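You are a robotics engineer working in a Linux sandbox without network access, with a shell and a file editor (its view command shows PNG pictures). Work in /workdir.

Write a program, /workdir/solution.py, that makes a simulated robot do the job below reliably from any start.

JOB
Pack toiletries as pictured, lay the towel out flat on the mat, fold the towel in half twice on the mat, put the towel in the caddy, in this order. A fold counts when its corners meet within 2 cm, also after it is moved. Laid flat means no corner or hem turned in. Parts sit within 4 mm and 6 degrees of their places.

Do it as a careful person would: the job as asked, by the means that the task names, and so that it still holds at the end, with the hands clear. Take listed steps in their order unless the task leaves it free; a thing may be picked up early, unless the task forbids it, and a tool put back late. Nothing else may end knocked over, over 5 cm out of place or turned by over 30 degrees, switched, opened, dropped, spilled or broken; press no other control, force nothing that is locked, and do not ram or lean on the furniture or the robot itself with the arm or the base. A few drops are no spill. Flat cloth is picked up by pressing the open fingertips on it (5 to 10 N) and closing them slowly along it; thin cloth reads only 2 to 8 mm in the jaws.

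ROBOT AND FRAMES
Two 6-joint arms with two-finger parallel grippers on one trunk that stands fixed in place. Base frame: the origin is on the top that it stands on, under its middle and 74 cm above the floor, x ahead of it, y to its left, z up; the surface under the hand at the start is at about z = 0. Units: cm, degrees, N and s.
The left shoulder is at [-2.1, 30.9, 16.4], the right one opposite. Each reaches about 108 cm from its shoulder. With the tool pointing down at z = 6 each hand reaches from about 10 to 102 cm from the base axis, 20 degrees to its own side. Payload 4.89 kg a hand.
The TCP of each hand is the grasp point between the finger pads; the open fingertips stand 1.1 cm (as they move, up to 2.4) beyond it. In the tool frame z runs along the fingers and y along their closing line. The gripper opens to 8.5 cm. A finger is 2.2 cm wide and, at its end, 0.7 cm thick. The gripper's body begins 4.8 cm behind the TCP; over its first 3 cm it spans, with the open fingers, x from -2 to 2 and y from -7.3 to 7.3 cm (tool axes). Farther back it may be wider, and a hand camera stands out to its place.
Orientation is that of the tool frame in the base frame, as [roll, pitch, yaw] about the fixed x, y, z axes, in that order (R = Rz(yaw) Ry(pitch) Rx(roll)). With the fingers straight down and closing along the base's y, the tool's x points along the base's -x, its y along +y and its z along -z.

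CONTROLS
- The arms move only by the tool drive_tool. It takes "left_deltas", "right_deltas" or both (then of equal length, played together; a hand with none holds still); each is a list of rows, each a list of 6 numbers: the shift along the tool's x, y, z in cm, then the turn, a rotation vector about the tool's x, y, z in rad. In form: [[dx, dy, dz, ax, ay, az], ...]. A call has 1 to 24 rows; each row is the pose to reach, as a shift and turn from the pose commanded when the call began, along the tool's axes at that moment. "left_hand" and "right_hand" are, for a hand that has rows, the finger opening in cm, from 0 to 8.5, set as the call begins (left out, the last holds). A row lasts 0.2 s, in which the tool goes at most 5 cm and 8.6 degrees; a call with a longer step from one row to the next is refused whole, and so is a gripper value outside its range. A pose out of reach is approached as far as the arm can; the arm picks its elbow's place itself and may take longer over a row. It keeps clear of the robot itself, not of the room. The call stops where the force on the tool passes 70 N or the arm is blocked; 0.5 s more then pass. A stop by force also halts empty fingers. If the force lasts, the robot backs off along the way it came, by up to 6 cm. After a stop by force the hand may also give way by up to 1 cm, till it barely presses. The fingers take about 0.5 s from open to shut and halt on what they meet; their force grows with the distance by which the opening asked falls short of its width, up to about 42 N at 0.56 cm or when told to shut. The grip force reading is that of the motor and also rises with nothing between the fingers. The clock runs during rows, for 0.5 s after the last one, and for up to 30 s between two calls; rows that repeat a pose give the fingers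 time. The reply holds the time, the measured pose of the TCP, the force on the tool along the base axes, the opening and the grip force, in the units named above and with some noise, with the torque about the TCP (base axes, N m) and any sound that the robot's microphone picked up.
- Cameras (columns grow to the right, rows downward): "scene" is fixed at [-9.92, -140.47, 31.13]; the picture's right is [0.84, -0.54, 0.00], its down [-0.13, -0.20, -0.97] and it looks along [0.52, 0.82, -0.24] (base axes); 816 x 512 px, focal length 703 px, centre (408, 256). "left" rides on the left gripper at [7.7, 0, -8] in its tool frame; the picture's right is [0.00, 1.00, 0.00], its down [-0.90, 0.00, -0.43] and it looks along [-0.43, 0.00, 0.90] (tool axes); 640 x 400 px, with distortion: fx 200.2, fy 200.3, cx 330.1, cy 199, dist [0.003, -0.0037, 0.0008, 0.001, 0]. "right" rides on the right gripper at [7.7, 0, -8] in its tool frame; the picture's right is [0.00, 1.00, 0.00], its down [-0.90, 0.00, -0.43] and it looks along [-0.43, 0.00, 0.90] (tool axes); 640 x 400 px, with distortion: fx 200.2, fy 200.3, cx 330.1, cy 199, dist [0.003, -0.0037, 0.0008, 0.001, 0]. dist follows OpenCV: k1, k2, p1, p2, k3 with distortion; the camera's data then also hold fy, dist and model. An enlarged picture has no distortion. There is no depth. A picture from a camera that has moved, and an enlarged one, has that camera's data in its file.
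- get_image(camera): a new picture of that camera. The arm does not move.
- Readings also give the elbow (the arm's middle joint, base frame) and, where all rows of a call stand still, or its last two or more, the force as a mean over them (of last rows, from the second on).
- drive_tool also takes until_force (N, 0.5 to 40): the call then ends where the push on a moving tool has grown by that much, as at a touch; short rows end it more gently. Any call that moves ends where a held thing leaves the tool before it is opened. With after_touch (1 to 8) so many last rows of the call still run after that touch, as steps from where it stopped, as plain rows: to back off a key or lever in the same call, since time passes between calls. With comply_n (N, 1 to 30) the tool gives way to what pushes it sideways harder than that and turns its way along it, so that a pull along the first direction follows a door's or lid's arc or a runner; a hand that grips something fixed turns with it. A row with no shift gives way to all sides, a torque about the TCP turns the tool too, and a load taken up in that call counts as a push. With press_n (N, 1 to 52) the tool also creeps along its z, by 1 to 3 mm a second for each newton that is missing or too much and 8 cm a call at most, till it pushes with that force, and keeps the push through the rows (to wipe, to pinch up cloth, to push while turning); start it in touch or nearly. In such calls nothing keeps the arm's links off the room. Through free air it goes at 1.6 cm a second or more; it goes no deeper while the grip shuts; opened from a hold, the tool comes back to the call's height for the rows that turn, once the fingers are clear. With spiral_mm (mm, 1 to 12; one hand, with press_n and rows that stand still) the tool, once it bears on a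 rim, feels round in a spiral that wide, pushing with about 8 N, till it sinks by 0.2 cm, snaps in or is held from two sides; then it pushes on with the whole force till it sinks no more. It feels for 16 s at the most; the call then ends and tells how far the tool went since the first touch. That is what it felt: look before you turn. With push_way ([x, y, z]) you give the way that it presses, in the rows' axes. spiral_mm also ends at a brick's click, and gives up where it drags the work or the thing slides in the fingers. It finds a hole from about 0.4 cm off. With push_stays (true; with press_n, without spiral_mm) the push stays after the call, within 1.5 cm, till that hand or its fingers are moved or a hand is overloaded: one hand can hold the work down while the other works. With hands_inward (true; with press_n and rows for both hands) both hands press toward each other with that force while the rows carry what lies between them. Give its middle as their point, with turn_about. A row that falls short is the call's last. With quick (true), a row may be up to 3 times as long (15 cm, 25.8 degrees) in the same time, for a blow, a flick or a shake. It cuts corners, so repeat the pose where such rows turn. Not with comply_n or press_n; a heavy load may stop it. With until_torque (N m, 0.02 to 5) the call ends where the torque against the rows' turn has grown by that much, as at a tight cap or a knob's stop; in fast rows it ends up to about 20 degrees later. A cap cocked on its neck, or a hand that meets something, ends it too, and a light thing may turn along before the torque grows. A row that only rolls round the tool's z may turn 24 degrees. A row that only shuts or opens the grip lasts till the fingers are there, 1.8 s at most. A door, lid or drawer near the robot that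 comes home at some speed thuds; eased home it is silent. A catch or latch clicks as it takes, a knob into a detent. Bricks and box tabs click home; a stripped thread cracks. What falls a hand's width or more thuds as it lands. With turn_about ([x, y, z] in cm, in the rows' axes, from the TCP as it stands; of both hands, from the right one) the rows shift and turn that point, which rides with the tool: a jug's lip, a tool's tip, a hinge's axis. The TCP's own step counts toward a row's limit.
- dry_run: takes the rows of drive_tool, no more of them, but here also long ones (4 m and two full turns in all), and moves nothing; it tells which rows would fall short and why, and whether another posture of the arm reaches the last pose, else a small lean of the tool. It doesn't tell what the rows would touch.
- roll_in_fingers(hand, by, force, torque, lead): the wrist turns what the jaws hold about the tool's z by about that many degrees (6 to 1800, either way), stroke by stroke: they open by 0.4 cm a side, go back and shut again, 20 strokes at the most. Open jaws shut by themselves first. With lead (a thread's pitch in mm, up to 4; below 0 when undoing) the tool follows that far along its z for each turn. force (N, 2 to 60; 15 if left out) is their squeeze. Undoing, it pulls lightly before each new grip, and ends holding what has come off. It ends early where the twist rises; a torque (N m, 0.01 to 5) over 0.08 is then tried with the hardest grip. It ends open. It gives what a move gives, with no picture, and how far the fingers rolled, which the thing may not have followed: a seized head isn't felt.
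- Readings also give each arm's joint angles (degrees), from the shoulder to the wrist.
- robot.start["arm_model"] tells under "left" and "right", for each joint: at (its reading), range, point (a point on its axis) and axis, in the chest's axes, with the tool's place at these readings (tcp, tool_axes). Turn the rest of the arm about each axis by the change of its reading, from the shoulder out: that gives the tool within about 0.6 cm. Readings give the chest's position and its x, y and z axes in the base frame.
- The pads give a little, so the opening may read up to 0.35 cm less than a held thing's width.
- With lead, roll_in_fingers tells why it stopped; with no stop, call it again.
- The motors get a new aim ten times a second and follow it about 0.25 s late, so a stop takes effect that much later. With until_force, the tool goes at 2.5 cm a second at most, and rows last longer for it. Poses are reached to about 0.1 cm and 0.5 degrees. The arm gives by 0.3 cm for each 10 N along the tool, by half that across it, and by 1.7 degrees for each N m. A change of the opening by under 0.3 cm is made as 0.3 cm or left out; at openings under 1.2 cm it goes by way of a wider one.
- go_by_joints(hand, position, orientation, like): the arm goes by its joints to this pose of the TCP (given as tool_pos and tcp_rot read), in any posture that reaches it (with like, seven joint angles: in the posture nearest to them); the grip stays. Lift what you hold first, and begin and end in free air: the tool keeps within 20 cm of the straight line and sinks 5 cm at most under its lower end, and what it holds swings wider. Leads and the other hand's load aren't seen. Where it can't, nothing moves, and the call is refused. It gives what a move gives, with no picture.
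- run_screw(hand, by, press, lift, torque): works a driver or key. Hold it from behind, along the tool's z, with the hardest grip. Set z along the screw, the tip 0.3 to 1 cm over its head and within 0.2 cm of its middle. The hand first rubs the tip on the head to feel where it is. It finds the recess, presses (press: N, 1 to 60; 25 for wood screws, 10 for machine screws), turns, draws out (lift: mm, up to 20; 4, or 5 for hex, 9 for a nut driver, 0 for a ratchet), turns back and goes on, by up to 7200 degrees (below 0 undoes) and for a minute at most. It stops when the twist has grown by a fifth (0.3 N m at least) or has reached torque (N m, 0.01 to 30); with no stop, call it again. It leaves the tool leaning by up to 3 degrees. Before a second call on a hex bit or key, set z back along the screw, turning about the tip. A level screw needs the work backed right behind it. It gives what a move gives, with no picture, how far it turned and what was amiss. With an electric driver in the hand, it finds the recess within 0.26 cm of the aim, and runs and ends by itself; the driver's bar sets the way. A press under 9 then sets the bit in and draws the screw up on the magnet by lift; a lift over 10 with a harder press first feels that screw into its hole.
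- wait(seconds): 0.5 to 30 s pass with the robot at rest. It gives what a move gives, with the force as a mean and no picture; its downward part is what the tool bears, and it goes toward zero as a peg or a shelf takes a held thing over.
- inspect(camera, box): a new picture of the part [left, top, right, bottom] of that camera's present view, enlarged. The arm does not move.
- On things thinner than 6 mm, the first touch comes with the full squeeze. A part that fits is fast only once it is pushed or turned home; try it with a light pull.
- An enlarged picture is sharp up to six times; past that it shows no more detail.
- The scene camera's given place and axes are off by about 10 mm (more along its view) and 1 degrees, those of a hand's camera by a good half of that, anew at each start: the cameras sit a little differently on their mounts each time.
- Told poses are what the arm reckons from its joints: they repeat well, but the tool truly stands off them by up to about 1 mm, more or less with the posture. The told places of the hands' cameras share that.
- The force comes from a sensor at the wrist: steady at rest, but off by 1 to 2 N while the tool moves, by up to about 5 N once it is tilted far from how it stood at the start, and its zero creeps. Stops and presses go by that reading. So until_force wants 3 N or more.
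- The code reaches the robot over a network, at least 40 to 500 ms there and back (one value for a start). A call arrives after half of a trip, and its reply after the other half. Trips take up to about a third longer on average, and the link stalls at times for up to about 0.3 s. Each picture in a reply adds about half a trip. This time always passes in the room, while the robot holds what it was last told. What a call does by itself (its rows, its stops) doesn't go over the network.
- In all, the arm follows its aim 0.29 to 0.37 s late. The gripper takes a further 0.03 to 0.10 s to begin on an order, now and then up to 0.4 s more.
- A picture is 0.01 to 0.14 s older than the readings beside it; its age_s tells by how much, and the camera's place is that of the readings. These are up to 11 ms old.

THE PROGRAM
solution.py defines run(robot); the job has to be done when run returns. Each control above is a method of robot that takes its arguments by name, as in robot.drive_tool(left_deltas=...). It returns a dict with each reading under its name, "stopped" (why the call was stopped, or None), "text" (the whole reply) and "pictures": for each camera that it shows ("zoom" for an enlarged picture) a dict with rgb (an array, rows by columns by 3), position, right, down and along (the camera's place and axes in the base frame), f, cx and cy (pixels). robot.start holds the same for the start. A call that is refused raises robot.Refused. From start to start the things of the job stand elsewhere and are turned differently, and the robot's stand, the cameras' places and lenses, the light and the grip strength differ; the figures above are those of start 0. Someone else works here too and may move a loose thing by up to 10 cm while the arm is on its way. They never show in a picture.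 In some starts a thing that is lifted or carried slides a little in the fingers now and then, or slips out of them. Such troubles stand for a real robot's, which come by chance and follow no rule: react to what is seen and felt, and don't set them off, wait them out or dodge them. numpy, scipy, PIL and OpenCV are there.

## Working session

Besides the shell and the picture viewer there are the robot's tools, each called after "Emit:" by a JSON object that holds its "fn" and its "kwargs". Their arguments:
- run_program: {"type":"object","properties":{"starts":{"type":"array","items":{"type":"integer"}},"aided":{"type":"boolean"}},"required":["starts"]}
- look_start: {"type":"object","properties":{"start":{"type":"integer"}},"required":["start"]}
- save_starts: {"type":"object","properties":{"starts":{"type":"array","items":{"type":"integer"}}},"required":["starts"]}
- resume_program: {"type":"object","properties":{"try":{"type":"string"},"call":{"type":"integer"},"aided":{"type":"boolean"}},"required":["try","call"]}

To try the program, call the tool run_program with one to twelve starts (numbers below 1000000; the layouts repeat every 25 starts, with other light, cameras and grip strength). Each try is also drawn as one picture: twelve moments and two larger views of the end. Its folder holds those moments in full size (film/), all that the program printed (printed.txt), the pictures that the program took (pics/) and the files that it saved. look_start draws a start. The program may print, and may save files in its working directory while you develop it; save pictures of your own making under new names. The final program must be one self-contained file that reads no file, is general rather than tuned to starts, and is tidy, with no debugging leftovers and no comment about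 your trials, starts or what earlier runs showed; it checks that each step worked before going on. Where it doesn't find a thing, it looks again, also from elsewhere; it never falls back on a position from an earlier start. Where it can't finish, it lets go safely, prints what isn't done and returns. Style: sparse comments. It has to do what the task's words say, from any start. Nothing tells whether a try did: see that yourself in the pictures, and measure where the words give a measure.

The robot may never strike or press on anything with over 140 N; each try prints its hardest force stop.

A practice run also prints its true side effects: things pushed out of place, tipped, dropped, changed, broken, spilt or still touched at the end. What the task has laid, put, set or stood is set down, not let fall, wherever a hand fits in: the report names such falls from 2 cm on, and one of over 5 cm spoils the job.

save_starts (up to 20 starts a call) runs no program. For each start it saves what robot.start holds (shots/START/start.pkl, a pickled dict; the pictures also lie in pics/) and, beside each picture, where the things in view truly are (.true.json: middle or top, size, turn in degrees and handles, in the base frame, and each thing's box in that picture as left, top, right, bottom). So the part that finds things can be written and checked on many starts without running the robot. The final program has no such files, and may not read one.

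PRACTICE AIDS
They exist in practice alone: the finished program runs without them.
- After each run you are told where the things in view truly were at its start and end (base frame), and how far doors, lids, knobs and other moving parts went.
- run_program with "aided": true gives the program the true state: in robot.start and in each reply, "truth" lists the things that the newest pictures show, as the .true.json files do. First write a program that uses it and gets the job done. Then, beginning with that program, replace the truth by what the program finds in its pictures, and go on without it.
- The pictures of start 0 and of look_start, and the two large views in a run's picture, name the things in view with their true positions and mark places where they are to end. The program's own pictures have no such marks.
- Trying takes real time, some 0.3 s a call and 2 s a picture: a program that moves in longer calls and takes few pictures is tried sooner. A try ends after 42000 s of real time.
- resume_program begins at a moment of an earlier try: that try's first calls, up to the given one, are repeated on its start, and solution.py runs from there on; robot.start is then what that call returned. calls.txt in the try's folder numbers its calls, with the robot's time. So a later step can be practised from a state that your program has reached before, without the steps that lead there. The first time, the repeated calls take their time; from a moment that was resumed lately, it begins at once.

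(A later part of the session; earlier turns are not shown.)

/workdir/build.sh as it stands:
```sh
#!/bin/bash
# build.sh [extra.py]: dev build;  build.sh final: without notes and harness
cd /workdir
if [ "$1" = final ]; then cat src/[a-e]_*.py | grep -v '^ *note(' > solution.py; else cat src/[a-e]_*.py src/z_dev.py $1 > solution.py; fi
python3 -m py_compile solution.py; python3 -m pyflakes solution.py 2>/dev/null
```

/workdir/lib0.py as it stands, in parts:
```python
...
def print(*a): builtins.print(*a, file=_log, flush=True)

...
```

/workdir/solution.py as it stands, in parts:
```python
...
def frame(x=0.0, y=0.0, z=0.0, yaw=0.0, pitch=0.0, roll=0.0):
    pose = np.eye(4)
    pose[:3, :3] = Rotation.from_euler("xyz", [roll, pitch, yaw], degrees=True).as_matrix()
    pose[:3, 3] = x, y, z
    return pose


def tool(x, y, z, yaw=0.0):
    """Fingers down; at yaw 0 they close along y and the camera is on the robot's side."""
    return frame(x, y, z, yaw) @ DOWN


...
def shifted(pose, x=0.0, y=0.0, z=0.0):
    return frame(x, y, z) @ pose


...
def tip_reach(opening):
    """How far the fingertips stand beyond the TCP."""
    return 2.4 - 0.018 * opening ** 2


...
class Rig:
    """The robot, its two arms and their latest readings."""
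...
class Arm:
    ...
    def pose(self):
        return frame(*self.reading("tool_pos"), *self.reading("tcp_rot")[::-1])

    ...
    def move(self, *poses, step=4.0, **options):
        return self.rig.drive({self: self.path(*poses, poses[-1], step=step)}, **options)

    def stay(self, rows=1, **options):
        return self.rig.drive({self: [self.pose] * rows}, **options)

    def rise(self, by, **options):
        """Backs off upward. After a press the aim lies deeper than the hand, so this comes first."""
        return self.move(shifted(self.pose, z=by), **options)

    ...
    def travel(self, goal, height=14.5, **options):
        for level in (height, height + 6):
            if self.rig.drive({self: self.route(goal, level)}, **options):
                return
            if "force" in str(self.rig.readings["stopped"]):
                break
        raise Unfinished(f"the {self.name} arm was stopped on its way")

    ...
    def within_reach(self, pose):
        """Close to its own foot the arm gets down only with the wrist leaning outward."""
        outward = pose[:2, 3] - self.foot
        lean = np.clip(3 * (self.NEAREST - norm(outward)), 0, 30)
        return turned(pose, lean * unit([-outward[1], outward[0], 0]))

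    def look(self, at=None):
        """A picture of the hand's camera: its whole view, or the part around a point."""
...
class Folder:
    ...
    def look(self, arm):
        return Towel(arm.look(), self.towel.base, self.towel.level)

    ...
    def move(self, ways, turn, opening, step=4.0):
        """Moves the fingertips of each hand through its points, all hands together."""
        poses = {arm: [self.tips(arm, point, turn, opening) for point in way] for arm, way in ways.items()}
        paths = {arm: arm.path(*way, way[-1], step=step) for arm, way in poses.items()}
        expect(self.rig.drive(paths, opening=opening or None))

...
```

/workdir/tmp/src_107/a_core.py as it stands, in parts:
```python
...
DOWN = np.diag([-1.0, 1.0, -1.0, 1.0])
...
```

View /workdir/tmp/m.jpg

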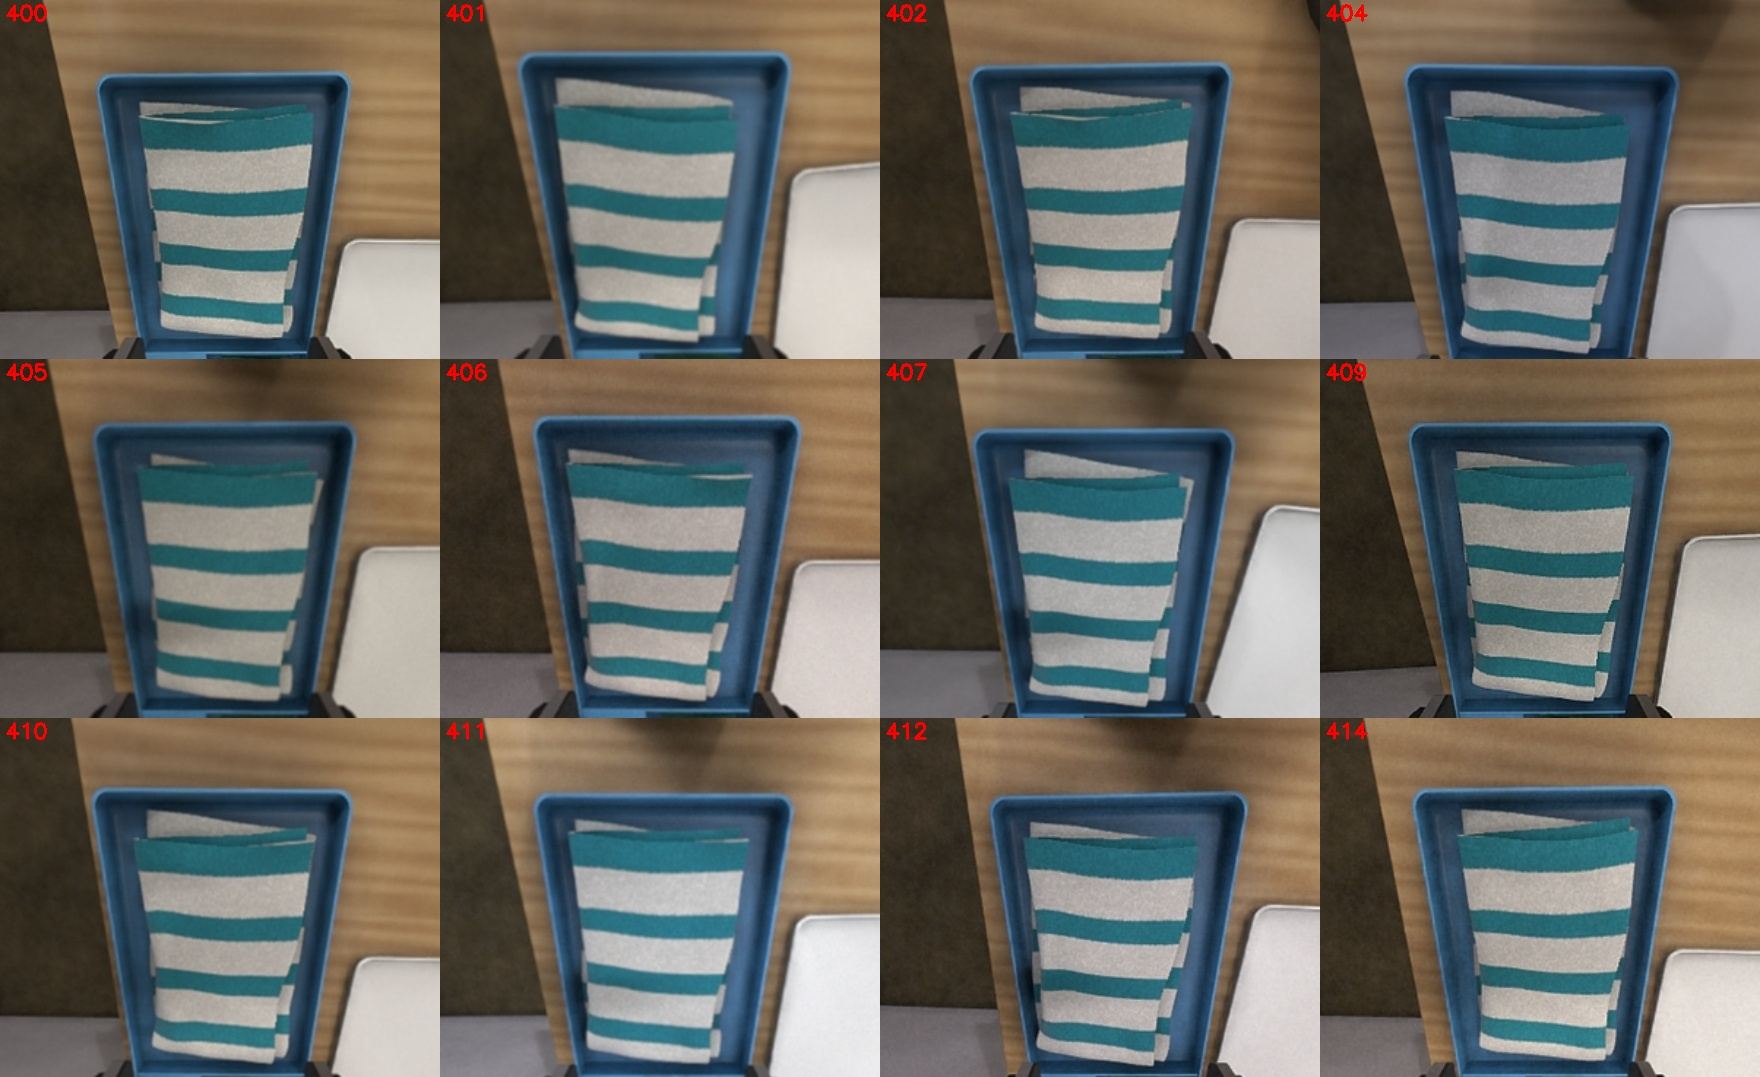

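```bash
cd /workdir && cat > tmp/z0.py <<'E'
import sys,glob,re,ast
for run in sys.argv[1:]:
  for d in sorted(glob.glob(f'runs/{run}_start*')):
    L=open(d+'/log.txt').read().split('\n'); out=[];on=False
    for l in L:
        if 'STAGE twice' in l and not on: on=True; out.append(last)
        m=re.match(r'\s+= towel (\[\[.*\]\])',l)
        if m:
            c=ast.literal_eval(m.group(1)); last='%.1f/%.1f'%(c[0][2],c[1][2])
            if on: out.append(last)
        if on and 'STAGE' in l: out.append(l.split()[2])
    print(d[5:],' '.join(out))
E
python3 tmp/z0.py 106 107
```

```text
106_start300 2.7/0.4 twice stow 2.8/0.4 2.8/0.4 2.7/0.4 2.9/0.5 2.9/0.7 2.9/0.7 3.3/0.7 3.3/0.7 3.3/0.7 stow 2.9/0.7 stow stowed
106_start302 2.5/0.4 twice stow 2.5/0.4 2.6/0.4 2.5/0.4 2.5/0.4 2.5/0.4 2.7/0.7 2.7/0.7 3.6/0.7 3.6/0.7 3.6/0.7 3.6/0.7 stow 2.7/0.7 2.7/0.7 stow stowed
106_start304 2.2/0.4 twice stow 2.2/0.4 2.2/0.4 2.2/0.4 2.2/0.4 2.2/0.4 2.4/0.7 2.4/0.7 2.4/0.7 2.4/0.7 2.4/0.7 stow 2.4/0.7 2.4/0.7 stow stowed
106_start305 2.2/0.4 twice stow 2.2/0.4 stow 2.2/0.4 2.2/0.4 2.2/0.4 2.2/0.4 2.2/0.4 2.2/0.4 2.7/0.6 2.3/0.7 2.3/0.7 2.3/0.7 2.3/0.7 stow
106_start306 2.4/0.4 twice stow 2.4/0.4 2.3/0.4 2.3/0.4 2.3/0.4 2.3/0.4 2.4/0.4 2.8/0.4 2.5/0.7 3.0/0.7 3.0/0.7 3.0/0.7 3.0/0.7 stow 2.5/0.7 2.5/0.7 stow 2.5/0.7 stow stowed
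106_start307 2.1/0.4 twice stow 2.1/0.4 2.1/0.4 2.1/0.4 2.1/0.4 2.1/0.4 2.0/0.4 2.3/0.7 2.3/0.7 2.3/0.7 2.3/0.7 2.3/0.7 stow 2.3/0.7 stow stowed
106_start309 2.2/0.4 twice stow 2.2/0.4 2.2/0.4 2.2/0.4 2.4/0.4 2.4/0.7 2.4/0.7 2.4/0.7 2.4/0.7 2.4/0.7 stow 2.5/0.7 stow stowed
106_start310 2.5/0.4 twice stow 2.5/0.4 2.7/0.4 2.7/0.4 2.6/0.4 2.6/0.4 2.8/0.5 2.8/0.7 2.8/0.7 2.8/0.7 2.8/0.7 2.8/0.7 stow 2.7/0.7 stow 2.7/0.7 stow stowed
106_start311 2.8/0.4 twice stow 2.8/0.4 3.0/0.4 3.0/0.4 2.9/0.4 2.8/0.4 3.2/0.5 2.9/0.7 3.5/0.7 3.5/0.7 3.5/0.7 stow 3.0/0.7 2.9/0.7 stow stowed
106_start312 2.1/0.4 twice stow 2.1/0.4 2.1/0.4 2.1/0.4 stow 2.1/0.4 2.1/0.4 2.1/0.4 2.1/0.4 2.1/0.4 2.7/0.6 2.3/0.7 2.3/0.7 2.3/0.7 stow 2.3/0.7 stow stowed
106_start314 2.2/0.4 twice stow 2.2/0.4 2.2/0.4 2.2/0.4 2.2/0.4 2.4/0.4 2.4/0.7 2.1/0.7 2.1/0.7 2.1/0.7 2.1/0.7 stow
106_start315 2.3/0.4 twice stow 2.3/0.4 2.3/0.4 2.3/0.4 2.3/0.4 2.4/0.4 2.4/0.4 2.5/0.7 2.5/0.7 3.4/0.7 3.4/0.7 3.4/0.7 stow 2.6/0.7 stow stowed
107_start305 2.1/0.4 twice stow 2.1/0.4 stow 2.1/0.4 2.1/0.4 2.2/0.4 2.2/0.4 2.2/0.4 2.1/0.4 3.0/0.9 2.3/0.7 2.3/0.7 2.3/0.7 2.3/0.7 2.3/0.7 stow 2.4/0.7 2.4/0.7 stow 2.4/0.7 stow stowed
107_start309 2.1/0.4 twice stow 2.1/0.4 2.1/0.4 2.1/0.4 2.1/0.4 2.7/0.7 2.2/0.7 2.2/0.7 2.2/0.7 2.2/0.7 2.2/0.7 stow 2.2/0.7 2.2/0.7 stow stowed
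107_start313 2.3/0.4 twice stow 2.4/0.4 2.3/0.4 2.3/0.4 2.3/0.4 2.7/0.5 2.5/0.7 2.5/0.7 2.3/0.7 2.3/0.7 2.3/0.7 stow 2.4/0.7 2.4/0.7 stow stowed
107_start314 2.3/0.4 twice stow 2.3/0.4 2.3/0.4 2.3/0.4 2.3/0.4 2.2/0.4 2.7/0.4 2.5/0.7 2.5/0.7 2.5/0.7 2.5/0.7 stow 2.5/0.7 2.4/0.7 stow stowed
107_start316 2.1/0.4 twice stow 2.1/0.4 stow 2.1/0.4 2.1/0.4 2.1/0.4 2.1/0.4 2.1/0.4 2.7/0.7 2.3/0.7 2.2/0.7 2.2/0.7 2.2/0.7 2.2/0.7 stow 2.3/0.7 stow stowed
107_start317 2.6/0.4 twice stow 2.7/0.4 2.7/0.4 2.6/0.4 2.6/0.4 2.9/0.4 2.8/0.7 2.7/0.7 2.7/0.7 2.7/0.7 stow 2.7/0.7 stow 2.7/0.7 stow stowed
107_start318 2.5/0.4 twice stow 2.4/0.4 stow 2.5/0.4 2.5/0.4 2.5/0.4 2.4/0.4 3.5/1.0 2.6/0.7 3.3/0.7 3.3/0.7 3.3/0.7 3.3/0.7 stow 2.7/0.7 stow stowed
107_start320 2.2/0.4 twice stow 2.2/0.4 2.3/0.4 2.3/0.4 2.2/0.4 2.6/0.5 2.4/0.7 2.4/0.7 2.4/0.7 2.4/0.7 2.4/0.7 stow 2.4/0.7 2.4/0.7 2.4/0.7 stow stowed
107_start321 2.6/0.4 twice stow 2.6/0.4 2.7/0.4 2.7/0.4 2.7/0.4 3.4/0.6 2.8/0.7 2.8/0.7 3.6/0.7 3.6/0.7 3.6/0.7 stow 3.7/0.7 2.7/0.7 2.7/0.7 stow stowed
107_start322 2.9/0.4 twice stow 2.9/0.4 2.9/0.4 2.9/0.4 2.9/0.4 2.9/0.4 2.9/0.4 3.5/0.6 2.9/0.7 2.9/0.7 4.0/0.7 4.0/0.7 4.0/0.7 4.0/0.7 stow 2.9/0.7 2.9/0.7 stow stowed
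107_start323 2.1/0.4 twice stow 2.1/0.4 2.1/0.4 2.1/0.4 2.1/0.4 2.2/0.4 2.7/0.5 2.4/0.7 2.4/0.7 2.4/0.7 2.4/0.7 2.4/0.7 stow 2.4/0.7 stow stowed
107_start324 2.2/0.4 twice stow 2.2/0.4 2.2/0.4 2.2/0.4 2.3/0.4 2.4/0.7 2.4/0.7 2.4/0.7 2.4/0.7 2.4/0.7 2.4/0.7 stow 2.4/0.7 stow stowed
```

```bash
cd /workdir && cat > tmp/z1.py <<'E'
import sys,glob,re,ast,numpy as np
rows=[]
for run in sys.argv[1:]:
  for d in sorted(glob.glob(f'runs/{run}_start*')):
    try: L=open(d+'/log.txt').read().split('\n')
    except: continue
    r=[l for l in L if 'REL seen' in l]
    if r: rows.append((float(r[0].split('z0')[1].split()[0]),d[5:],r[0][12:], '| end z0', r[-1].split('z0')[1].split()[0]))
for r in sorted(rows): print(*r)
E
python3 tmp/z1.py 105 106 107; cat tmp/x8.py; grep -n "STAGE twice" -B12 -A4 runs/107_start322/log.txt | cut -c1-220
```

```text
2.1 106_start307  (-0.4 0.0)(-0.1 -0.5)(-0.1 -0.8) =0.9 c1 [-6.5 -9.7  0.4] z0 2.1 top 3.2 | end z0 2.3
2.1 106_start312  (-0.2 0.1)(-0.2 -0.5)(0.1 -0.9) =1.0 c1 [-6.7 -9.7  0.4] z0 2.1 top 3.4 | end z0 2.3
2.1 107_start305  (-0.5 0.4)(-0.7 -0.4)(-0.1 -0.6) =1.1 c1 [-6.3 -9.9  0.4] z0 2.1 top 3.4 | end z0 2.4
2.1 107_start309  (-0.4 0.3)(-0.1 -0.4)(0.2 -0.8) =1.3 c1 [-6.8 -9.9  0.4] z0 2.1 top 3.3 | end z0 2.2
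2.1 107_start316  (-0.4 0.1)(-0.2 -0.2)(0.0 -0.9) =1.1 c1 [-6.7 -9.7  0.4] z0 2.1 top 3.4 | end z0 2.3
2.1 107_start323  (-0.4 -0.1)(-0.0 -1.0)(-0.2 -1.1) =1.1 c1 [-6.5 -9.7  0.4] z0 2.1 top 3.1 | end z0 2.4
2.2 106_start304  (0.2 -0.2)(0.0 -0.9)(0.3 -1.1) =1.1 c1 [-6.8 -9.6  0.4] z0 2.2 top 3.0 | end z0 2.4
2.2 106_start305  (-0.5 0.1)(-0.1 -0.5)(-0.1 -0.9) =1.1 c1 [-6.5 -9.7  0.4] z0 2.2 top 3.3 | end z0 2.3
2.2 106_start309  (0.1 1.0)(-0.5 0.1)(1.1 -1.2) =2.4 c1 [-7.1 -9.8  0.4] z0 2.2 top 4.1 | end z0 2.4
2.2 106_start314  (-1.5 0.4)(-0.2 -0.5)(-0.9 -0.6) =1.6 c1 [ -6.2 -10.2   0.4] z0 2.2 top 3.6 | end z0 2.1
2.2 107_start320  (0.4 0.1)(-0.8 -0.6)(0.2 -0.8) =1.4 c1 [ -6.3 -10.    0.4] z0 2.2 top 3.4 | end z0 2.4
2.2 107_start324  (-0.7 0.6)(-0.3 -0.5)(0.1 -1.0) =1.8 c1 [-6.8 -9.7  0.4] z0 2.2 top 3.8 | end z0 2.4
2.3 106_start315  (-0.9 -0.1)(-0.0 -0.8)(-0.4 -1.0) =1.1 c1 [ -6.1 -10.4   0.4] z0 2.3 top 3.4 | end z0 2.5
2.3 107_start313  (-1.1 0.4)(0.1 -0.7)(-0.4 -1.0) =1.6 c1 [ -6.5 -10.    0.4] z0 2.3 top 3.5 | end z0 2.4
2.3 107_start314  (0.0 0.5)(-0.0 -0.8)(-0.1 -1.0) =1.5 c1 [-6.5 -9.6  0.4] z0 2.3 top 3.2 | end z0 2.4
2.4 106_start306  (-0.3 0.2)(-0.2 -0.8)(-0.1 -0.8) =1.0 c1 [-6.7 -9.7  0.4] z0 2.4 top 3.4 | end z0 2.5
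2.5 106_start302  (-0.6 0.1)(-0.3 -0.3)(-0.0 -0.9) =1.2 c1 [-6.5 -9.9  0.4] z0 2.5 top 3.3 | end z0 2.7
2.5 106_start310  (-0.6 0.1)(-0.4 -0.4)(-0.3 -0.8) =0.9 c1 [-6.4 -9.8  0.4] z0 2.5 top 3.2 | end z0 2.7
2.5 107_start318  (-0.6 0.4)(0.2 -0.5)(0.2 -1.1) =1.7 c1 [ -6.8 -10.1   0.4] z0 2.5 top 3.9 | end z0 2.7
2.6 107_start317  (-0.2 0.4)(-0.2 -0.4)(0.8 -0.6) =1.4 c1 [ -6.7 -10.2   0.4] z0 2.6 top 3.5 | end z0 2.7
2.6 107_start321  (-1.1 0.4)(-0.3 -0.4)(-0.6 -0.6) =1.2 c1 [-6.3 -9.7  0.4] z0 2.6 top 3.4 | end z0 2.7
2.7 106_start300  (-0.4 0.2)(-0.6 -0.2)(-0.3 -0.9) =1.1 c1 [-6.4 -9.8  0.4] z0 2.7 top 3.6 | end z0 2.9
2.8 106_start311  (-0.2 0.2)(-0.2 -0.3)(-0.0 -0.9) =1.1 c1 [-6.6 -9.8  0.4] z0 2.8 top 3.3 | end z0 2.9
2.9 107_start322  (-1.0 0.6)(0.0 -0.5)(-0.8 -0.8) =1.5 c1 [ -6.2 -10.3   0.4] z0 2.9 top 3.5 | end z0 2.9
def dev_run(robot):
    rig = Rig(robot)
    rig.drive({arm: arm.path(tool(*arm.pose[:2, 3], 38)) for arm in (rig.left, rig.right)})
    rig.left.travel(tool(36, 55, 40))
    p = Packer(rig.right); p.find_caddy()
    f = Folder(rig, p); f.stow = lambda: True
    try: f.run()
    except Unfinished as e: note('material UNFINISHED', e)
402-217 let_go r t=495.0 p=[40.18, -44.9, 28.04] r=[180.0, -0.2, -179.7] F=[-0.3, 0.8, 0.3] o=4.8 g=0.1 {'left_hand': 4.8, 'right_hand': 4.8}  
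403-      = towel [[29.7, 1.0, 3.0], [30.0, -11.0, 0.5], [30.0, -11.5, 1.4], [29.3, 0.2, 4.9]] 5.2 0.28
404-218 lift l t=496.6 p=[36.5, -1.65, 11.54] r=[-179.8, -0.4, -179.7] F=[-0.2, 0.1, -0.2] o=4.8 g=0.1   
405-218 lift r t=496.6 p=[40.17, -44.91, 32.09] r=[180.0, -0.2, -179.7] F=[-0.5, 0.6, 0.0] o=4.8 g=0.0   
406-219 rake l t=500.4 p=[36.51, 5.1, 9.82] r=[-180.0, 0.0, 90.1] F=[-0.3, 0.3, 0.2] o=5.47 g=0.1 {'left_hand': 5.5}  
407-220 rake l t=506.2 p=[36.57, -8.91, 7.46] r=[-180.0, 0.0, 90.2] F=[0.2, 0.5, -0.8] o=5.47 g=0.1 {'left_hand': 5.5}  
408-      = towel [[29.0, -10.4, 2.9], [30.0, -11.0, 0.4], [30.0, -11.5, 1.0], [29.2, -11.8, 1.7]] 3.5 0.29
409-221 rake l t=508.0 p=[36.57, -8.91, 9.9] r=[-180.0, 0.0, 90.2] F=[0.1, 0.8, -0.8] o=5.47 g=0.1   
410-222 park r t=510.0 p=[40.01, -44.96, 27.95] r=[180.0, -0.2, -179.7] F=[-0.7, 0.7, 0.9] o=4.8 g=0.1   
411-223 overview l t=514.4 p=[41.38, 11.24, 27.96] r=[-179.7, 0.2, 179.9] F=[-0.4, 0.1, -0.7] o=8.48 g=0.0 {'left_hand': 8.5}  
412-w224_overview_l
413-  # sides [13.75 14.26] [21.71 20.67] [-2.52 -8.22  0.    1.78]
414:  # STAGE twice 0.40
415-225 park l t=519.2 p=[35.9, 57.2, 32.28] r=[179.9, 0.2, -179.7] F=[-0.2, -0.3, -0.2] o=8.48 g=0.1   
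416-226 stow r t=523.6 p=[36.23, -0.04, 18.94] r=[-179.9, -0.1, -88.6] F=[-0.4, -0.2, 0.6] o=7.49 g=0.1 {'right_hand': 7.5}  
417-w227_stow_r
418-  # REL seen (-1.0 0.6)(0.0 -0.5)(-0.8 -0.8) =1.5 c1 [ -6.2 -10.3   0.4] z0 2.9 top 3.5
```

```bash
cd /workdir && cp solution.py tmp/final_108.py && sed -n 219,224p runs/107_start322/calls.txt | cut -c1-150; cat > tmp/pat.py <<'E'
def dev_run(robot):
    rig = Rig(robot)
    arm = min((rig.left, rig.right), key=lambda a: a.pose[2, 3])
    def state(tag):
        v = arm.look(); c = np.array(SPY.all['towel']['own_corners']); print(tag, c.tolist(), SPY.all['towel']['top_z']); return c, v
    c, v = state('first')
    x, y, z = c[0]
    arm.travel(tool(x + 3, y + 3, 8, 45), 9, opening=8.5)
    c, v = state('above'); cv2.imwrite('a0.jpg', v.rgb[..., ::-1])
    for k, (dx, dy, f) in enumerate(((1.0, 1.0, 3), (1.0, 1.0, 15), (3, 3, 5))):
        top = arm.within_reach(tool(x + dx, y + dy, 5, 45)) @ frame(z=-tip_reach(0))
        arm.travel(top, 8, opening=0)
        arm.move(shifted(top, z=-5), step=0.4, until_force=3)
        if f > 3: arm.stay(10, press_n=f)
        state(f'pressed {arm.pose[2,3]-2.4:.2f}')
        arm.rise(5, step=1)
        arm.travel(tool(x + 3, y + 3, 8, 45), 8, opening=8.5)
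        c, v = state('after'); cv2.imwrite(f'a{k+1}.jpg', v.rgb[..., ::-1])
E
./build.sh tmp/pat.py
```

```text
219 500.4 s drive_tool
220 506.2 s drive_tool
221 508.0 s drive_tool
222 510.0 s drive_tool
223 514.4 s drive_tool
224 514.8 s inspect
```

Emit:
{"fn": "resume_program", "kwargs": {"try": "107_start322", "call": 221, "aided": true}}

```text
start 322: the program ran to its end; ended at 555 s after 23 calls; force stops 0; side effects: none; picture: runs/109_start322/film.png
truly, at the start (base frame, cm): caddy middle [33.6, -51.5, 1.6], turned -89.0 degrees; soap dish middle [27.7, -28.7, 1.3], turned -88.0 degrees; pink soap middle [36.2, -28.4, 1.6], turned -83.0 degrees; travel shampoo middle [42.4, -36.4, 5.1], turned 2.0 degrees; soap dish lid middle [44.5, -28.2, 1.5], turned -88.0 degrees; shampoo cap middle [31.4, -36.7, 1.3], turned 92.0 degrees; towel middle [37.8, 19.6, 0.4], its own corners [[24.6, 42.9, 0.8], [23.2, -1.1, 0.4], [50.7, -3.1, 0.4], [50.7, 39.8, 1.3]], 100% lying open; mat top [38.5, 7.0, 0.2], turned -90.0 degrees; caddy top [28.9, -51.6, 0.4], turned -89.0 degrees; caddy leaflet middle [64.6, -42.0, 13.3], turned -90.0 degrees; white toiletry tray middle [36.3, -30.9, 0.6], turned -88.0 degrees
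truly, at the end (base frame, cm): caddy middle [33.6, -51.6, 1.6], turned -89.0 degrees; soap dish middle [46.3, -47.5, 1.3], turned -89.0 degrees; pink soap middle [46.3, -47.5, 2.0], turned -89.0 degrees; travel shampoo middle [46.5, -57.0, 5.1], turned -89.0 degrees; soap dish lid middle [46.3, -47.5, 2.6], turned -89.0 degrees; shampoo cap middle [46.5, -57.0, 9.5], turned 93.0 degrees; towel middle [35.8, -0.8, 1.3], its own corners [[28.9, -10.5, 2.8], [30.0, -10.9, 0.4], [30.0, -11.4, 1.0], [29.2, -11.8, 1.7]], 29% lying open; mat top [38.5, 7.0, 0.2], turned -90.0 degrees; caddy top [28.9, -51.7, 0.4], turned -89.0 degrees; white toiletry tray middle [36.3, -31.0, 0.6], turned -88.0 degrees; caddy leaflet middle [64.6, -42.0, 13.3], turned -90.0 degrees
first [[29.0, -10.4, 2.9], [30.0, -11.0, 0.4], [30.0, -11.5, 1.0], [29.2, -11.8, 1.7]] 3.5
above [[29.0, -10.4, 2.9], [30.0, -11.0, 0.4], [30.0, -11.5, 1.0], [29.2, -11.8, 1.7]] 3.5
[ WARN:0@565.408] global loadsave.cpp:1063 imwrite_ Unsupported depth image for selected encoder is fallbacked to CV_8U.
pressed 1.46 [[29.0, -10.5, 1.2], [30.1, -10.9, 0.3], [30.0, -11.4, 0.7], [29.2, -11.7, 1.0]] 3.5
after [[29.0, -10.4, 2.8], [30.0, -10.9, 0.4], [30.0, -11.4, 1.0], [29.2, -11.8, 1.7]] 3.4
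pressed 1.07 [[29.0, -10.5, 0.9], [30.1, -10.9, 0.3], [30.0, -11.5, 0.5], [29.2, -11.8, 0.8]] 3.4
after [[28.9, -10.5, 2.8], [30.0, -10.9, 0.4], [30.0, -11.5, 1.0], [29.2, -11.8, 1.7]] 3.4
pressed 1.45 [[29.0, -10.4, 2.2], [30.0, -10.9, 0.4], [30.0, -11.4, 1.0], [29.2, -11.7, 1.8]] 3.4
after [[28.9, -10.5, 2.8], [30.0, -10.9, 0.4], [30.0, -11.4, 1.0], [29.2, -11.8, 1.7]] 3.4
```

```bash
cd /workdir && python3 -c "
import cv2,numpy as np
a=[cv2.imread(f'runs/109_start322/a{k}.jpg') for k in (0,3)]
print(a[0].shape)
cv2.imwrite('tmp/m.jpg',np.hstack([cv2.resize(x,(900,562)) for x in a]))"
```

```text
(397, 640, 3)
```

View /workdir/tmp/m.jpg

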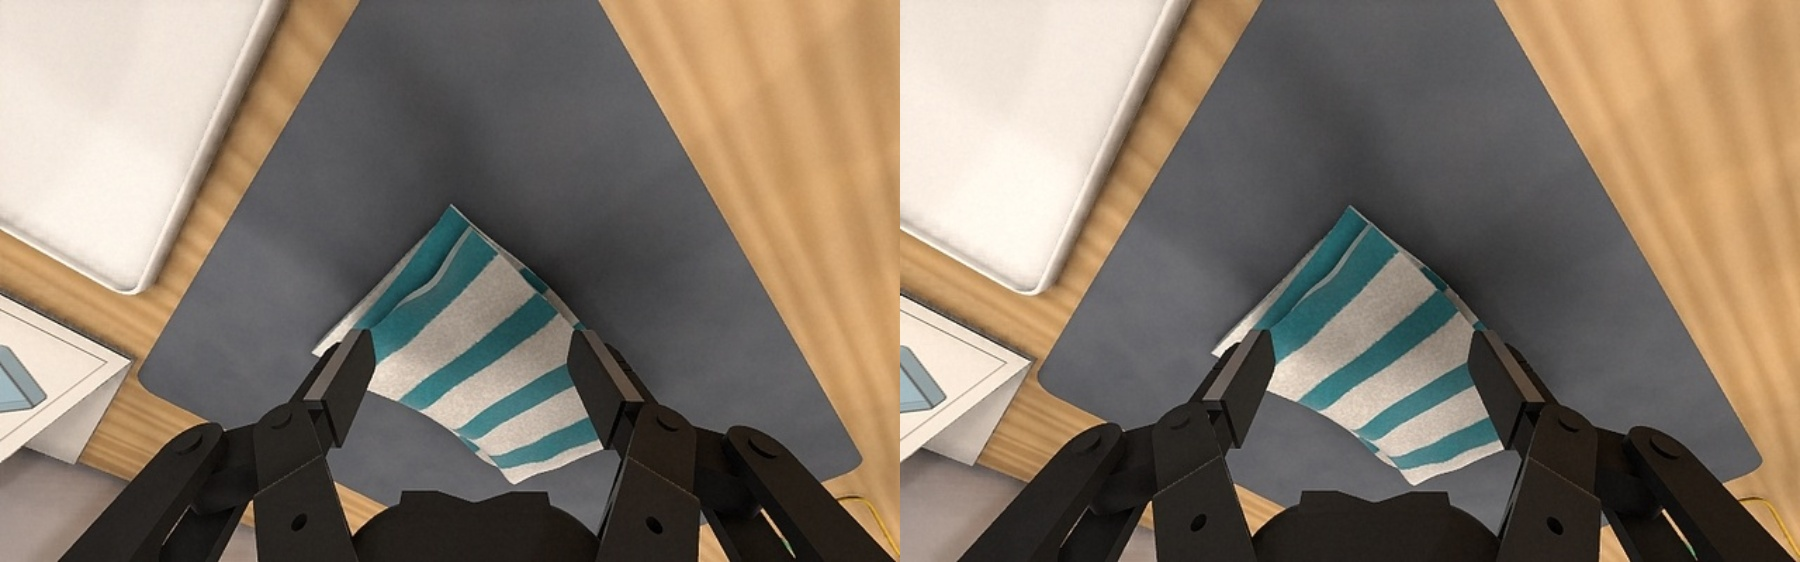

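```bash
cd /workdir && cat > tmp/pat.py <<'E'
def dev_run(robot):
    rig = Rig(robot)
    arm = min((rig.left, rig.right), key=lambda a: a.pose[2, 3])
    def state(tag):
        v = arm.look(); c = np.array(SPY.all['towel']['own_corners']); print(tag, c.tolist(), SPY.all['towel']['top_z']); return c, v
    c, v = state('first')
    x, y, z = c[0]
    def side(k):
        pic = robot.get_image(camera='scene')['pictures']['scene']
        d = np.array([x + 6, y + 5, 1.5]) - pic['position']; u = pic['cx'] + pic['f'] * (d @ pic['right']) / (d @ pic['along']); w = pic['cy'] + pic['f'] * (d @ pic['down']) / (d @ pic['along'])
        cv2.imwrite(f's{k}.jpg', robot.inspect(camera='scene', box=[int(u) - 68, int(w) - 42, int(u) + 68, int(w) + 42])['pictures']['zoom']['rgb'][..., ::-1])
    def pic(k):
        arm.travel(tool(x + 6, y - 1, 7, 90) @ frame(pitch=0), 9, opening=8.5)
        c, v = state('after'); cv2.imwrite(f'a{k}.jpg', arm.look((x + 6, y + 3, 2)).rgb[..., ::-1].astype(np.uint8))
    side(0); pic(0)
    for k, (a, b, h) in enumerate((((3, 15), (2, -1), 2.0), ((9, 2), (-1, 2), 2.0), ((3, 15), (2, -1), 1.6), ((1, 8), (6, 8), 1.6))):
        p = [arm.within_reach(tool(x + dx, y + dy, h, 45)) @ frame(z=-tip_reach(0)) for dx, dy in (a, b)]
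        arm.travel(shifted(p[0], z=3), 8, opening=0)
        arm.move(*p, step=0.6)
        arm.rise(5, step=1)
        pic(k + 1)
E
./build.sh tmp/pat.py
```

```text
(no output)
```

Emit:
{"fn": "resume_program", "kwargs": {"try": "107_start322", "call": 221, "aided": true}}

```text
start 322: the program ran to its end; ended at 585 s after 33 calls; force stops 0; side effects: none; picture: runs/110_start322/film.png
truly, at the start (base frame, cm): caddy middle [33.6, -51.5, 1.6], turned -89.0 degrees; soap dish middle [27.7, -28.7, 1.3], turned -88.0 degrees; pink soap middle [36.2, -28.4, 1.6], turned -83.0 degrees; travel shampoo middle [42.4, -36.4, 5.1], turned 2.0 degrees; soap dish lid middle [44.5, -28.2, 1.5], turned -88.0 degrees; shampoo cap middle [31.4, -36.7, 1.3], turned 92.0 degrees; towel middle [37.8, 19.6, 0.4], its own corners [[24.6, 42.9, 0.8], [23.2, -1.1, 0.4], [50.7, -3.1, 0.4], [50.7, 39.8, 1.3]], 100% lying open; mat top [38.5, 7.0, 0.2], turned -90.0 degrees; caddy top [28.9, -51.6, 0.4], turned -89.0 degrees; caddy leaflet middle [64.6, -42.0, 13.3], turned -90.0 degrees; white toiletry tray middle [36.3, -30.9, 0.6], turned -88.0 degrees
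truly, at the end (base frame, cm): caddy middle [33.6, -51.6, 1.6], turned -89.0 degrees; soap dish middle [46.3, -47.5, 1.3], turned -89.0 degrees; travel shampoo middle [46.5, -57.0, 5.1], turned -89.0 degrees; soap dish lid middle [46.3, -47.5, 2.6], turned -89.0 degrees; shampoo cap middle [46.5, -57.0, 9.5], turned 93.0 degrees; towel middle [30.8, -12.6, 1.4], its own corners [[37.6, -22.2, 2.8], [38.3, -21.4, 0.4], [38.8, -21.6, 1.0], [38.9, -22.5, 1.7]], 28% lying open; mat top [38.5, 7.0, 0.2], turned -90.0 degrees; caddy top [28.9, -51.7, 0.4], turned -89.0 degrees; white toiletry tray middle [36.3, -31.0, 0.6], turned -88.0 degrees; caddy leaflet middle [64.6, -42.0, 13.3], turned -90.0 degrees
first [[29.0, -10.4, 2.9], [30.0, -11.0, 0.4], [30.0, -11.5, 1.0], [29.2, -11.8, 1.7]] 3.5
after [[29.0, -10.4, 2.9], [30.0, -11.0, 0.4], [30.0, -11.5, 1.0], [29.2, -11.8, 1.7]] 3.5
after [[39.4, -22.5, 2.9], [40.2, -22.1, 0.4], [40.6, -22.1, 0.9], [40.5, -23.3, 1.6]] 3.3
after [[37.3, -21.0, 2.9], [38.1, -20.3, 0.4], [38.5, -20.4, 1.0], [38.6, -21.4, 1.7]] 3.5
after [[37.6, -22.2, 2.8], [38.3, -21.4, 0.4], [38.8, -21.6, 1.0], [38.9, -22.5, 1.7]] 3.7
after [[37.6, -22.2, 2.8], [38.3, -21.4, 0.4], [38.8, -21.6, 1.0], [38.9, -22.5, 1.7]] 3.7
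```

```bash
cd /workdir && python3 -c "
import cv2,numpy as np
a=[cv2.imread(f'runs/110_start322/{k}.jpg') for k in ('s0','a0')]
cv2.imwrite('tmp/m.jpg',np.hstack([cv2.resize(x,(900,562)) for x in a]))"
```

```text
(no output)
```

View /workdir/tmp/m.jpg

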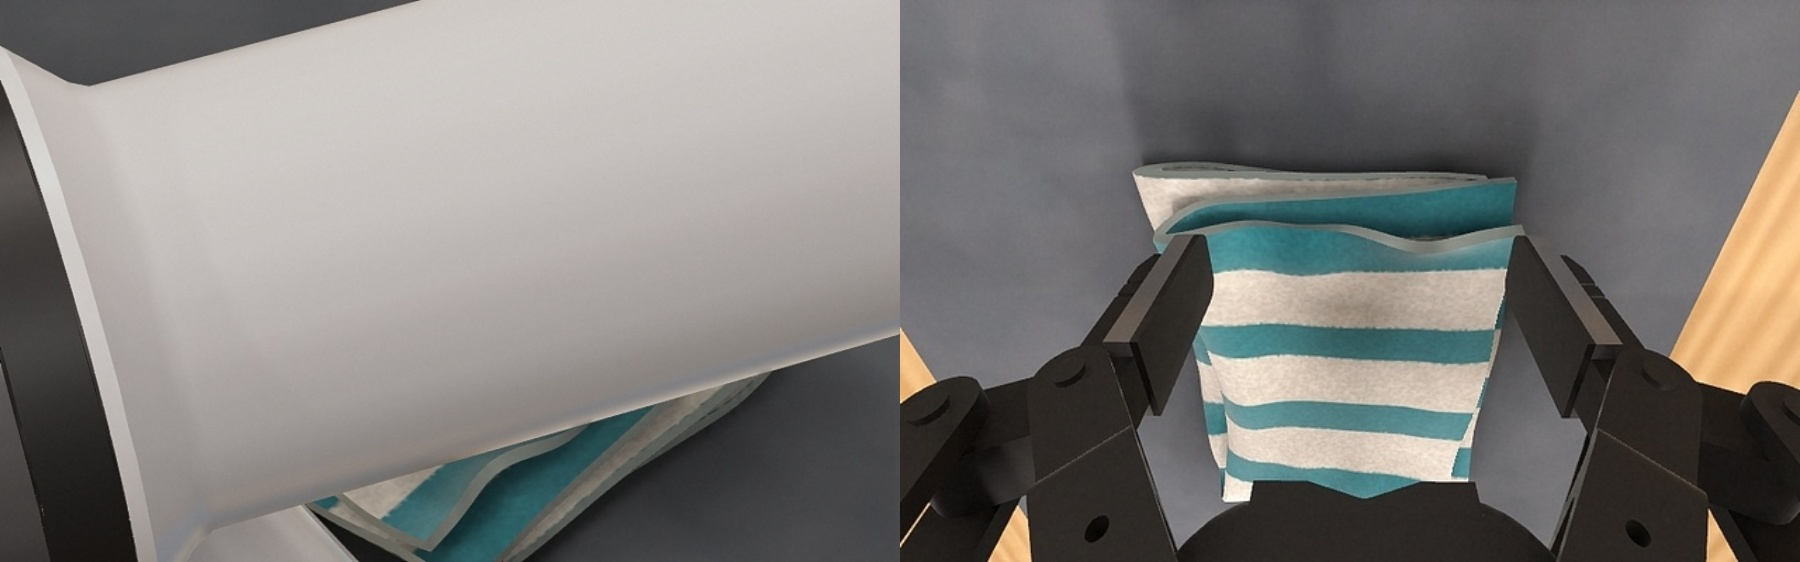

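```bash
cd /workdir && cat > tmp/z2.py <<'E'
import sys,glob,re,ast,numpy as np,collections
by=collections.defaultdict(list)
for d in sorted(glob.glob(f'runs/*_start*')):
    try: L=open(d+'/log.txt').read().split('\n')
    except: continue
    for l in L:
        m=re.match(r'\s+= towel (\[\[.*\]\])',l)
        if m:
            c=np.array(ast.literal_eval(m.group(1)))
            if max(np.linalg.norm((a-b)[:2]) for a in c for b in c)<2.3 and c[1,2]<0.5 and c[0,2]>c[3,2]:
                by[int(d.split('start')[1])].append((d[5:8],float(c[0,2]))); break
for k in sorted(by,key=lambda k:(k%25,k)):
    if len(by[k])>1: print(k%25,k,[z for _,z in by[k]])
E
python3 tmp/z2.py; for d in runs/107_start*; do grep -h "REL seen" $d/log.txt | tail -3 | sed 's/.*=\([0-9.]*\) c1.*z0 \([0-9.]*\).*/\1(\2)/' | tr '\n' ' '; echo; done
```

```text
0 0 [2.1, 2.1, 2.1, 2.5, 2.4, 2.2, 2.2, 2.2]
1 1 [2.1, 2.1, 2.1]
2 2 [2.4, 2.2, 2.7, 2.1, 2.7, 2.7, 2.7, 2.7, 2.7, 2.7, 2.7, 2.7, 2.2]
3 3 [2.2, 2.2, 2.4, 2.1]
4 4 [2.5, 2.1, 2.6]
4 54 [4.8, 2.1, 2.3, 2.1, 2.1]
5 5 [2.3, 2.2]
5 30 [2.2, 2.1, 2.3, 2.1]
5 305 [2.2, 2.1]
6 6 [2.2, 2.2]
7 7 [2.1, 2.2]
7 32 [2.2, 2.9]
8 8 [2.6, 2.5, 2.2]
9 9 [2.5, 2.2, 4.0, 2.3]
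9 59 [2.9, 2.3]
10 10 [2.7, 3.0]
11 11 [2.5, 2.3, 2.1]
11 36 [2.2, 2.2]
12 12 [2.1, 2.1, 2.2, 2.2, 2.2]
12 37 [2.2, 2.1, 2.3, 2.2, 2.6]
13 13 [2.4, 2.4]
13 38 [2.1, 2.1, 2.0]
13 63 [2.1, 2.2]
14 14 [2.3, 2.6, 2.4]
14 64 [2.2, 2.1, 2.2]
14 314 [2.2, 2.3]
16 16 [2.2, 2.5, 2.5]
16 41 [2.2, 2.3, 2.3]
17 42 [2.3, 2.2, 2.2, 2.1]
17 67 [2.5, 3.0]
19 19 [2.0, 2.5]
19 44 [2.2, 2.3, 2.2, 2.1]
19 69 [2.3, 2.2]
20 45 [2.2, 2.2]
20 120 [2.2, 2.2, 2.2, 2.2, 2.2, 2.2, 2.2, 2.2, 2.2, 2.2, 2.2, 2.2, 2.2, 2.2, 2.2, 2.2, 2.2, 2.2, 2.2, 2.2, 2.2, 2.2, 2.2, 2.2, 2.2, 2.2, 2.2, 2.2]
21 46 [2.2, 2.1]
22 22 [2.2, 2.2, 2.1, 2.6, 2.2]
22 322 [2.9, 2.9, 2.9]
23 48 [2.3, 2.2]
1.1(2.3) 1.1(2.4) 1.1(2.4) 
1.3(2.1) 1.0(2.2) 1.0(2.2) 
1.6(2.3) 1.3(2.3) 1.4(2.4) 
1.5(2.3) 0.7(2.5) 0.9(2.4) 
1.2(2.1) 1.1(2.2) 1.1(2.3) 
1.4(2.7) 1.4(2.7) 1.3(2.7) 
1.7(2.4) 1.4(3.3) 1.4(2.7) 
1.4(2.2) 1.1(2.4) 1.1(2.4) 
1.2(2.6) 1.2(3.6) 1.5(2.7) 
1.5(2.9) 1.3(4.0) 1.6(2.9) 
1.1(2.1) 1.0(2.4) 1.0(2.4) 
1.8(2.2) 1.6(2.4) 1.5(2.4) 
```

```bash
cd /workdir && cat > tmp/pat.py <<'E'
def dev_run(robot):
    rig = Rig(robot)
    arm = min((rig.left, rig.right), key=lambda a: a.pose[2, 3])
    def state(tag):
        v = arm.look(); c = np.array(SPY.all['towel']['own_corners']); print(tag, c.tolist(), SPY.all['towel']['top_z']); return c, v
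    c, v = state('first')
    x, y, z = c[0]
    def pic(k):
        arm.travel(frame(x + 6, y + 8, 8, 90) @ frame(pitch=-35) @ DOWN, 10, opening=8.5)
        c, v = state('after'); cv2.imwrite(f'a{k}.jpg', arm.look((x + 6, y + 3, 2)).rgb[..., ::-1].astype(np.uint8))
    pic(0)
    for k, (dx, dy, f) in enumerate(((3.2, 0.3, 10), (3.2, 0.3, 30), (5.5, 0.3, 30), (0.3, 3, 30), (11, 2, 30))):
        top = arm.within_reach(tool(x + dx, y + dy, 5, 45)) @ frame(z=-tip_reach(0))
        arm.travel(top, 9, opening=0)
        arm.move(shifted(top, z=-5), step=0.4, until_force=3)
        arm.stay(12, press_n=f)
        arm.rise(5, step=1)
        pic(k + 1)
E
./build.sh tmp/pat.py
```

```text
(no output)
```

Emit:
{"fn": "resume_program", "kwargs": {"try": "107_start322", "call": 221, "aided": true}}

```text
start 322: the program ran to its end; ended at 600 s after 40 calls; force stops 0; side effects: none; picture: runs/111_start322/film.png
truly, at the start (base frame, cm): caddy middle [33.6, -51.5, 1.6], turned -89.0 degrees; soap dish middle [27.7, -28.7, 1.3], turned -88.0 degrees; pink soap middle [36.2, -28.4, 1.6], turned -83.0 degrees; travel shampoo middle [42.4, -36.4, 5.1], turned 2.0 degrees; soap dish lid middle [44.5, -28.2, 1.5], turned -88.0 degrees; shampoo cap middle [31.4, -36.7, 1.3], turned 92.0 degrees; towel middle [37.8, 19.6, 0.4], its own corners [[24.6, 42.9, 0.8], [23.2, -1.1, 0.4], [50.7, -3.1, 0.4], [50.7, 39.8, 1.3]], 100% lying open; mat top [38.5, 7.0, 0.2], turned -90.0 degrees; caddy top [28.9, -51.6, 0.4], turned -89.0 degrees; caddy leaflet middle [64.6, -42.0, 13.3], turned -90.0 degrees; white toiletry tray middle [36.3, -30.9, 0.6], turned -88.0 degrees
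truly, at the end (base frame, cm): caddy middle [33.6, -51.6, 1.6], turned -89.0 degrees; soap dish middle [46.3, -47.5, 1.3], turned -89.0 degrees; travel shampoo middle [46.5, -57.0, 5.1], turned -89.0 degrees; soap dish lid middle [46.3, -47.5, 2.6], turned -89.0 degrees; shampoo cap middle [46.5, -57.0, 9.5], turned 93.0 degrees; towel middle [35.7, -0.8, 1.3], its own corners [[28.8, -10.7, 2.5], [30.0, -11.0, 0.4], [29.9, -11.6, 1.0], [29.2, -11.9, 1.7]], 29% lying open; mat top [38.5, 7.0, 0.2], turned -90.0 degrees; caddy top [28.9, -51.7, 0.4], turned -89.0 degrees; white toiletry tray middle [36.3, -31.0, 0.6], turned -88.0 degrees; caddy leaflet middle [64.6, -42.0, 13.3], turned -90.0 degrees
first [[29.0, -10.4, 2.9], [30.0, -11.0, 0.4], [30.0, -11.5, 1.0], [29.2, -11.8, 1.7]] 3.5
after [[29.0, -10.4, 2.9], [30.0, -11.0, 0.4], [30.0, -11.5, 1.0], [29.2, -11.8, 1.7]] 3.5
after [[29.0, -10.5, 2.6], [30.0, -11.0, 0.4], [30.0, -11.5, 1.0], [29.2, -11.8, 1.7]] 3.4
after [[28.9, -10.5, 2.6], [30.0, -11.0, 0.4], [29.9, -11.5, 1.0], [29.1, -11.8, 1.7]] 3.4
after [[28.9, -10.6, 2.5], [30.0, -11.0, 0.4], [29.9, -11.6, 1.0], [29.2, -11.8, 1.7]] 3.3
after [[28.8, -10.7, 2.5], [30.0, -11.0, 0.4], [29.9, -11.6, 1.0], [29.2, -11.9, 1.7]] 3.2
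after [[28.8, -10.7, 2.5], [30.0, -11.0, 0.4], [29.9, -11.6, 1.0], [29.2, -11.9, 1.7]] 3.0
```

```bash
cd /workdir && python3 -c "
import cv2,numpy as np
a=[cv2.resize(cv2.imread(f'runs/111_start322/a{k}.jpg'),(880,550))[60:420,100:780] for k in range(6)]
cv2.imwrite('tmp/m.jpg',np.vstack([np.hstack(a[i:i+2]) for i in (0,2,4)]))"
```

```text
(no output)
```

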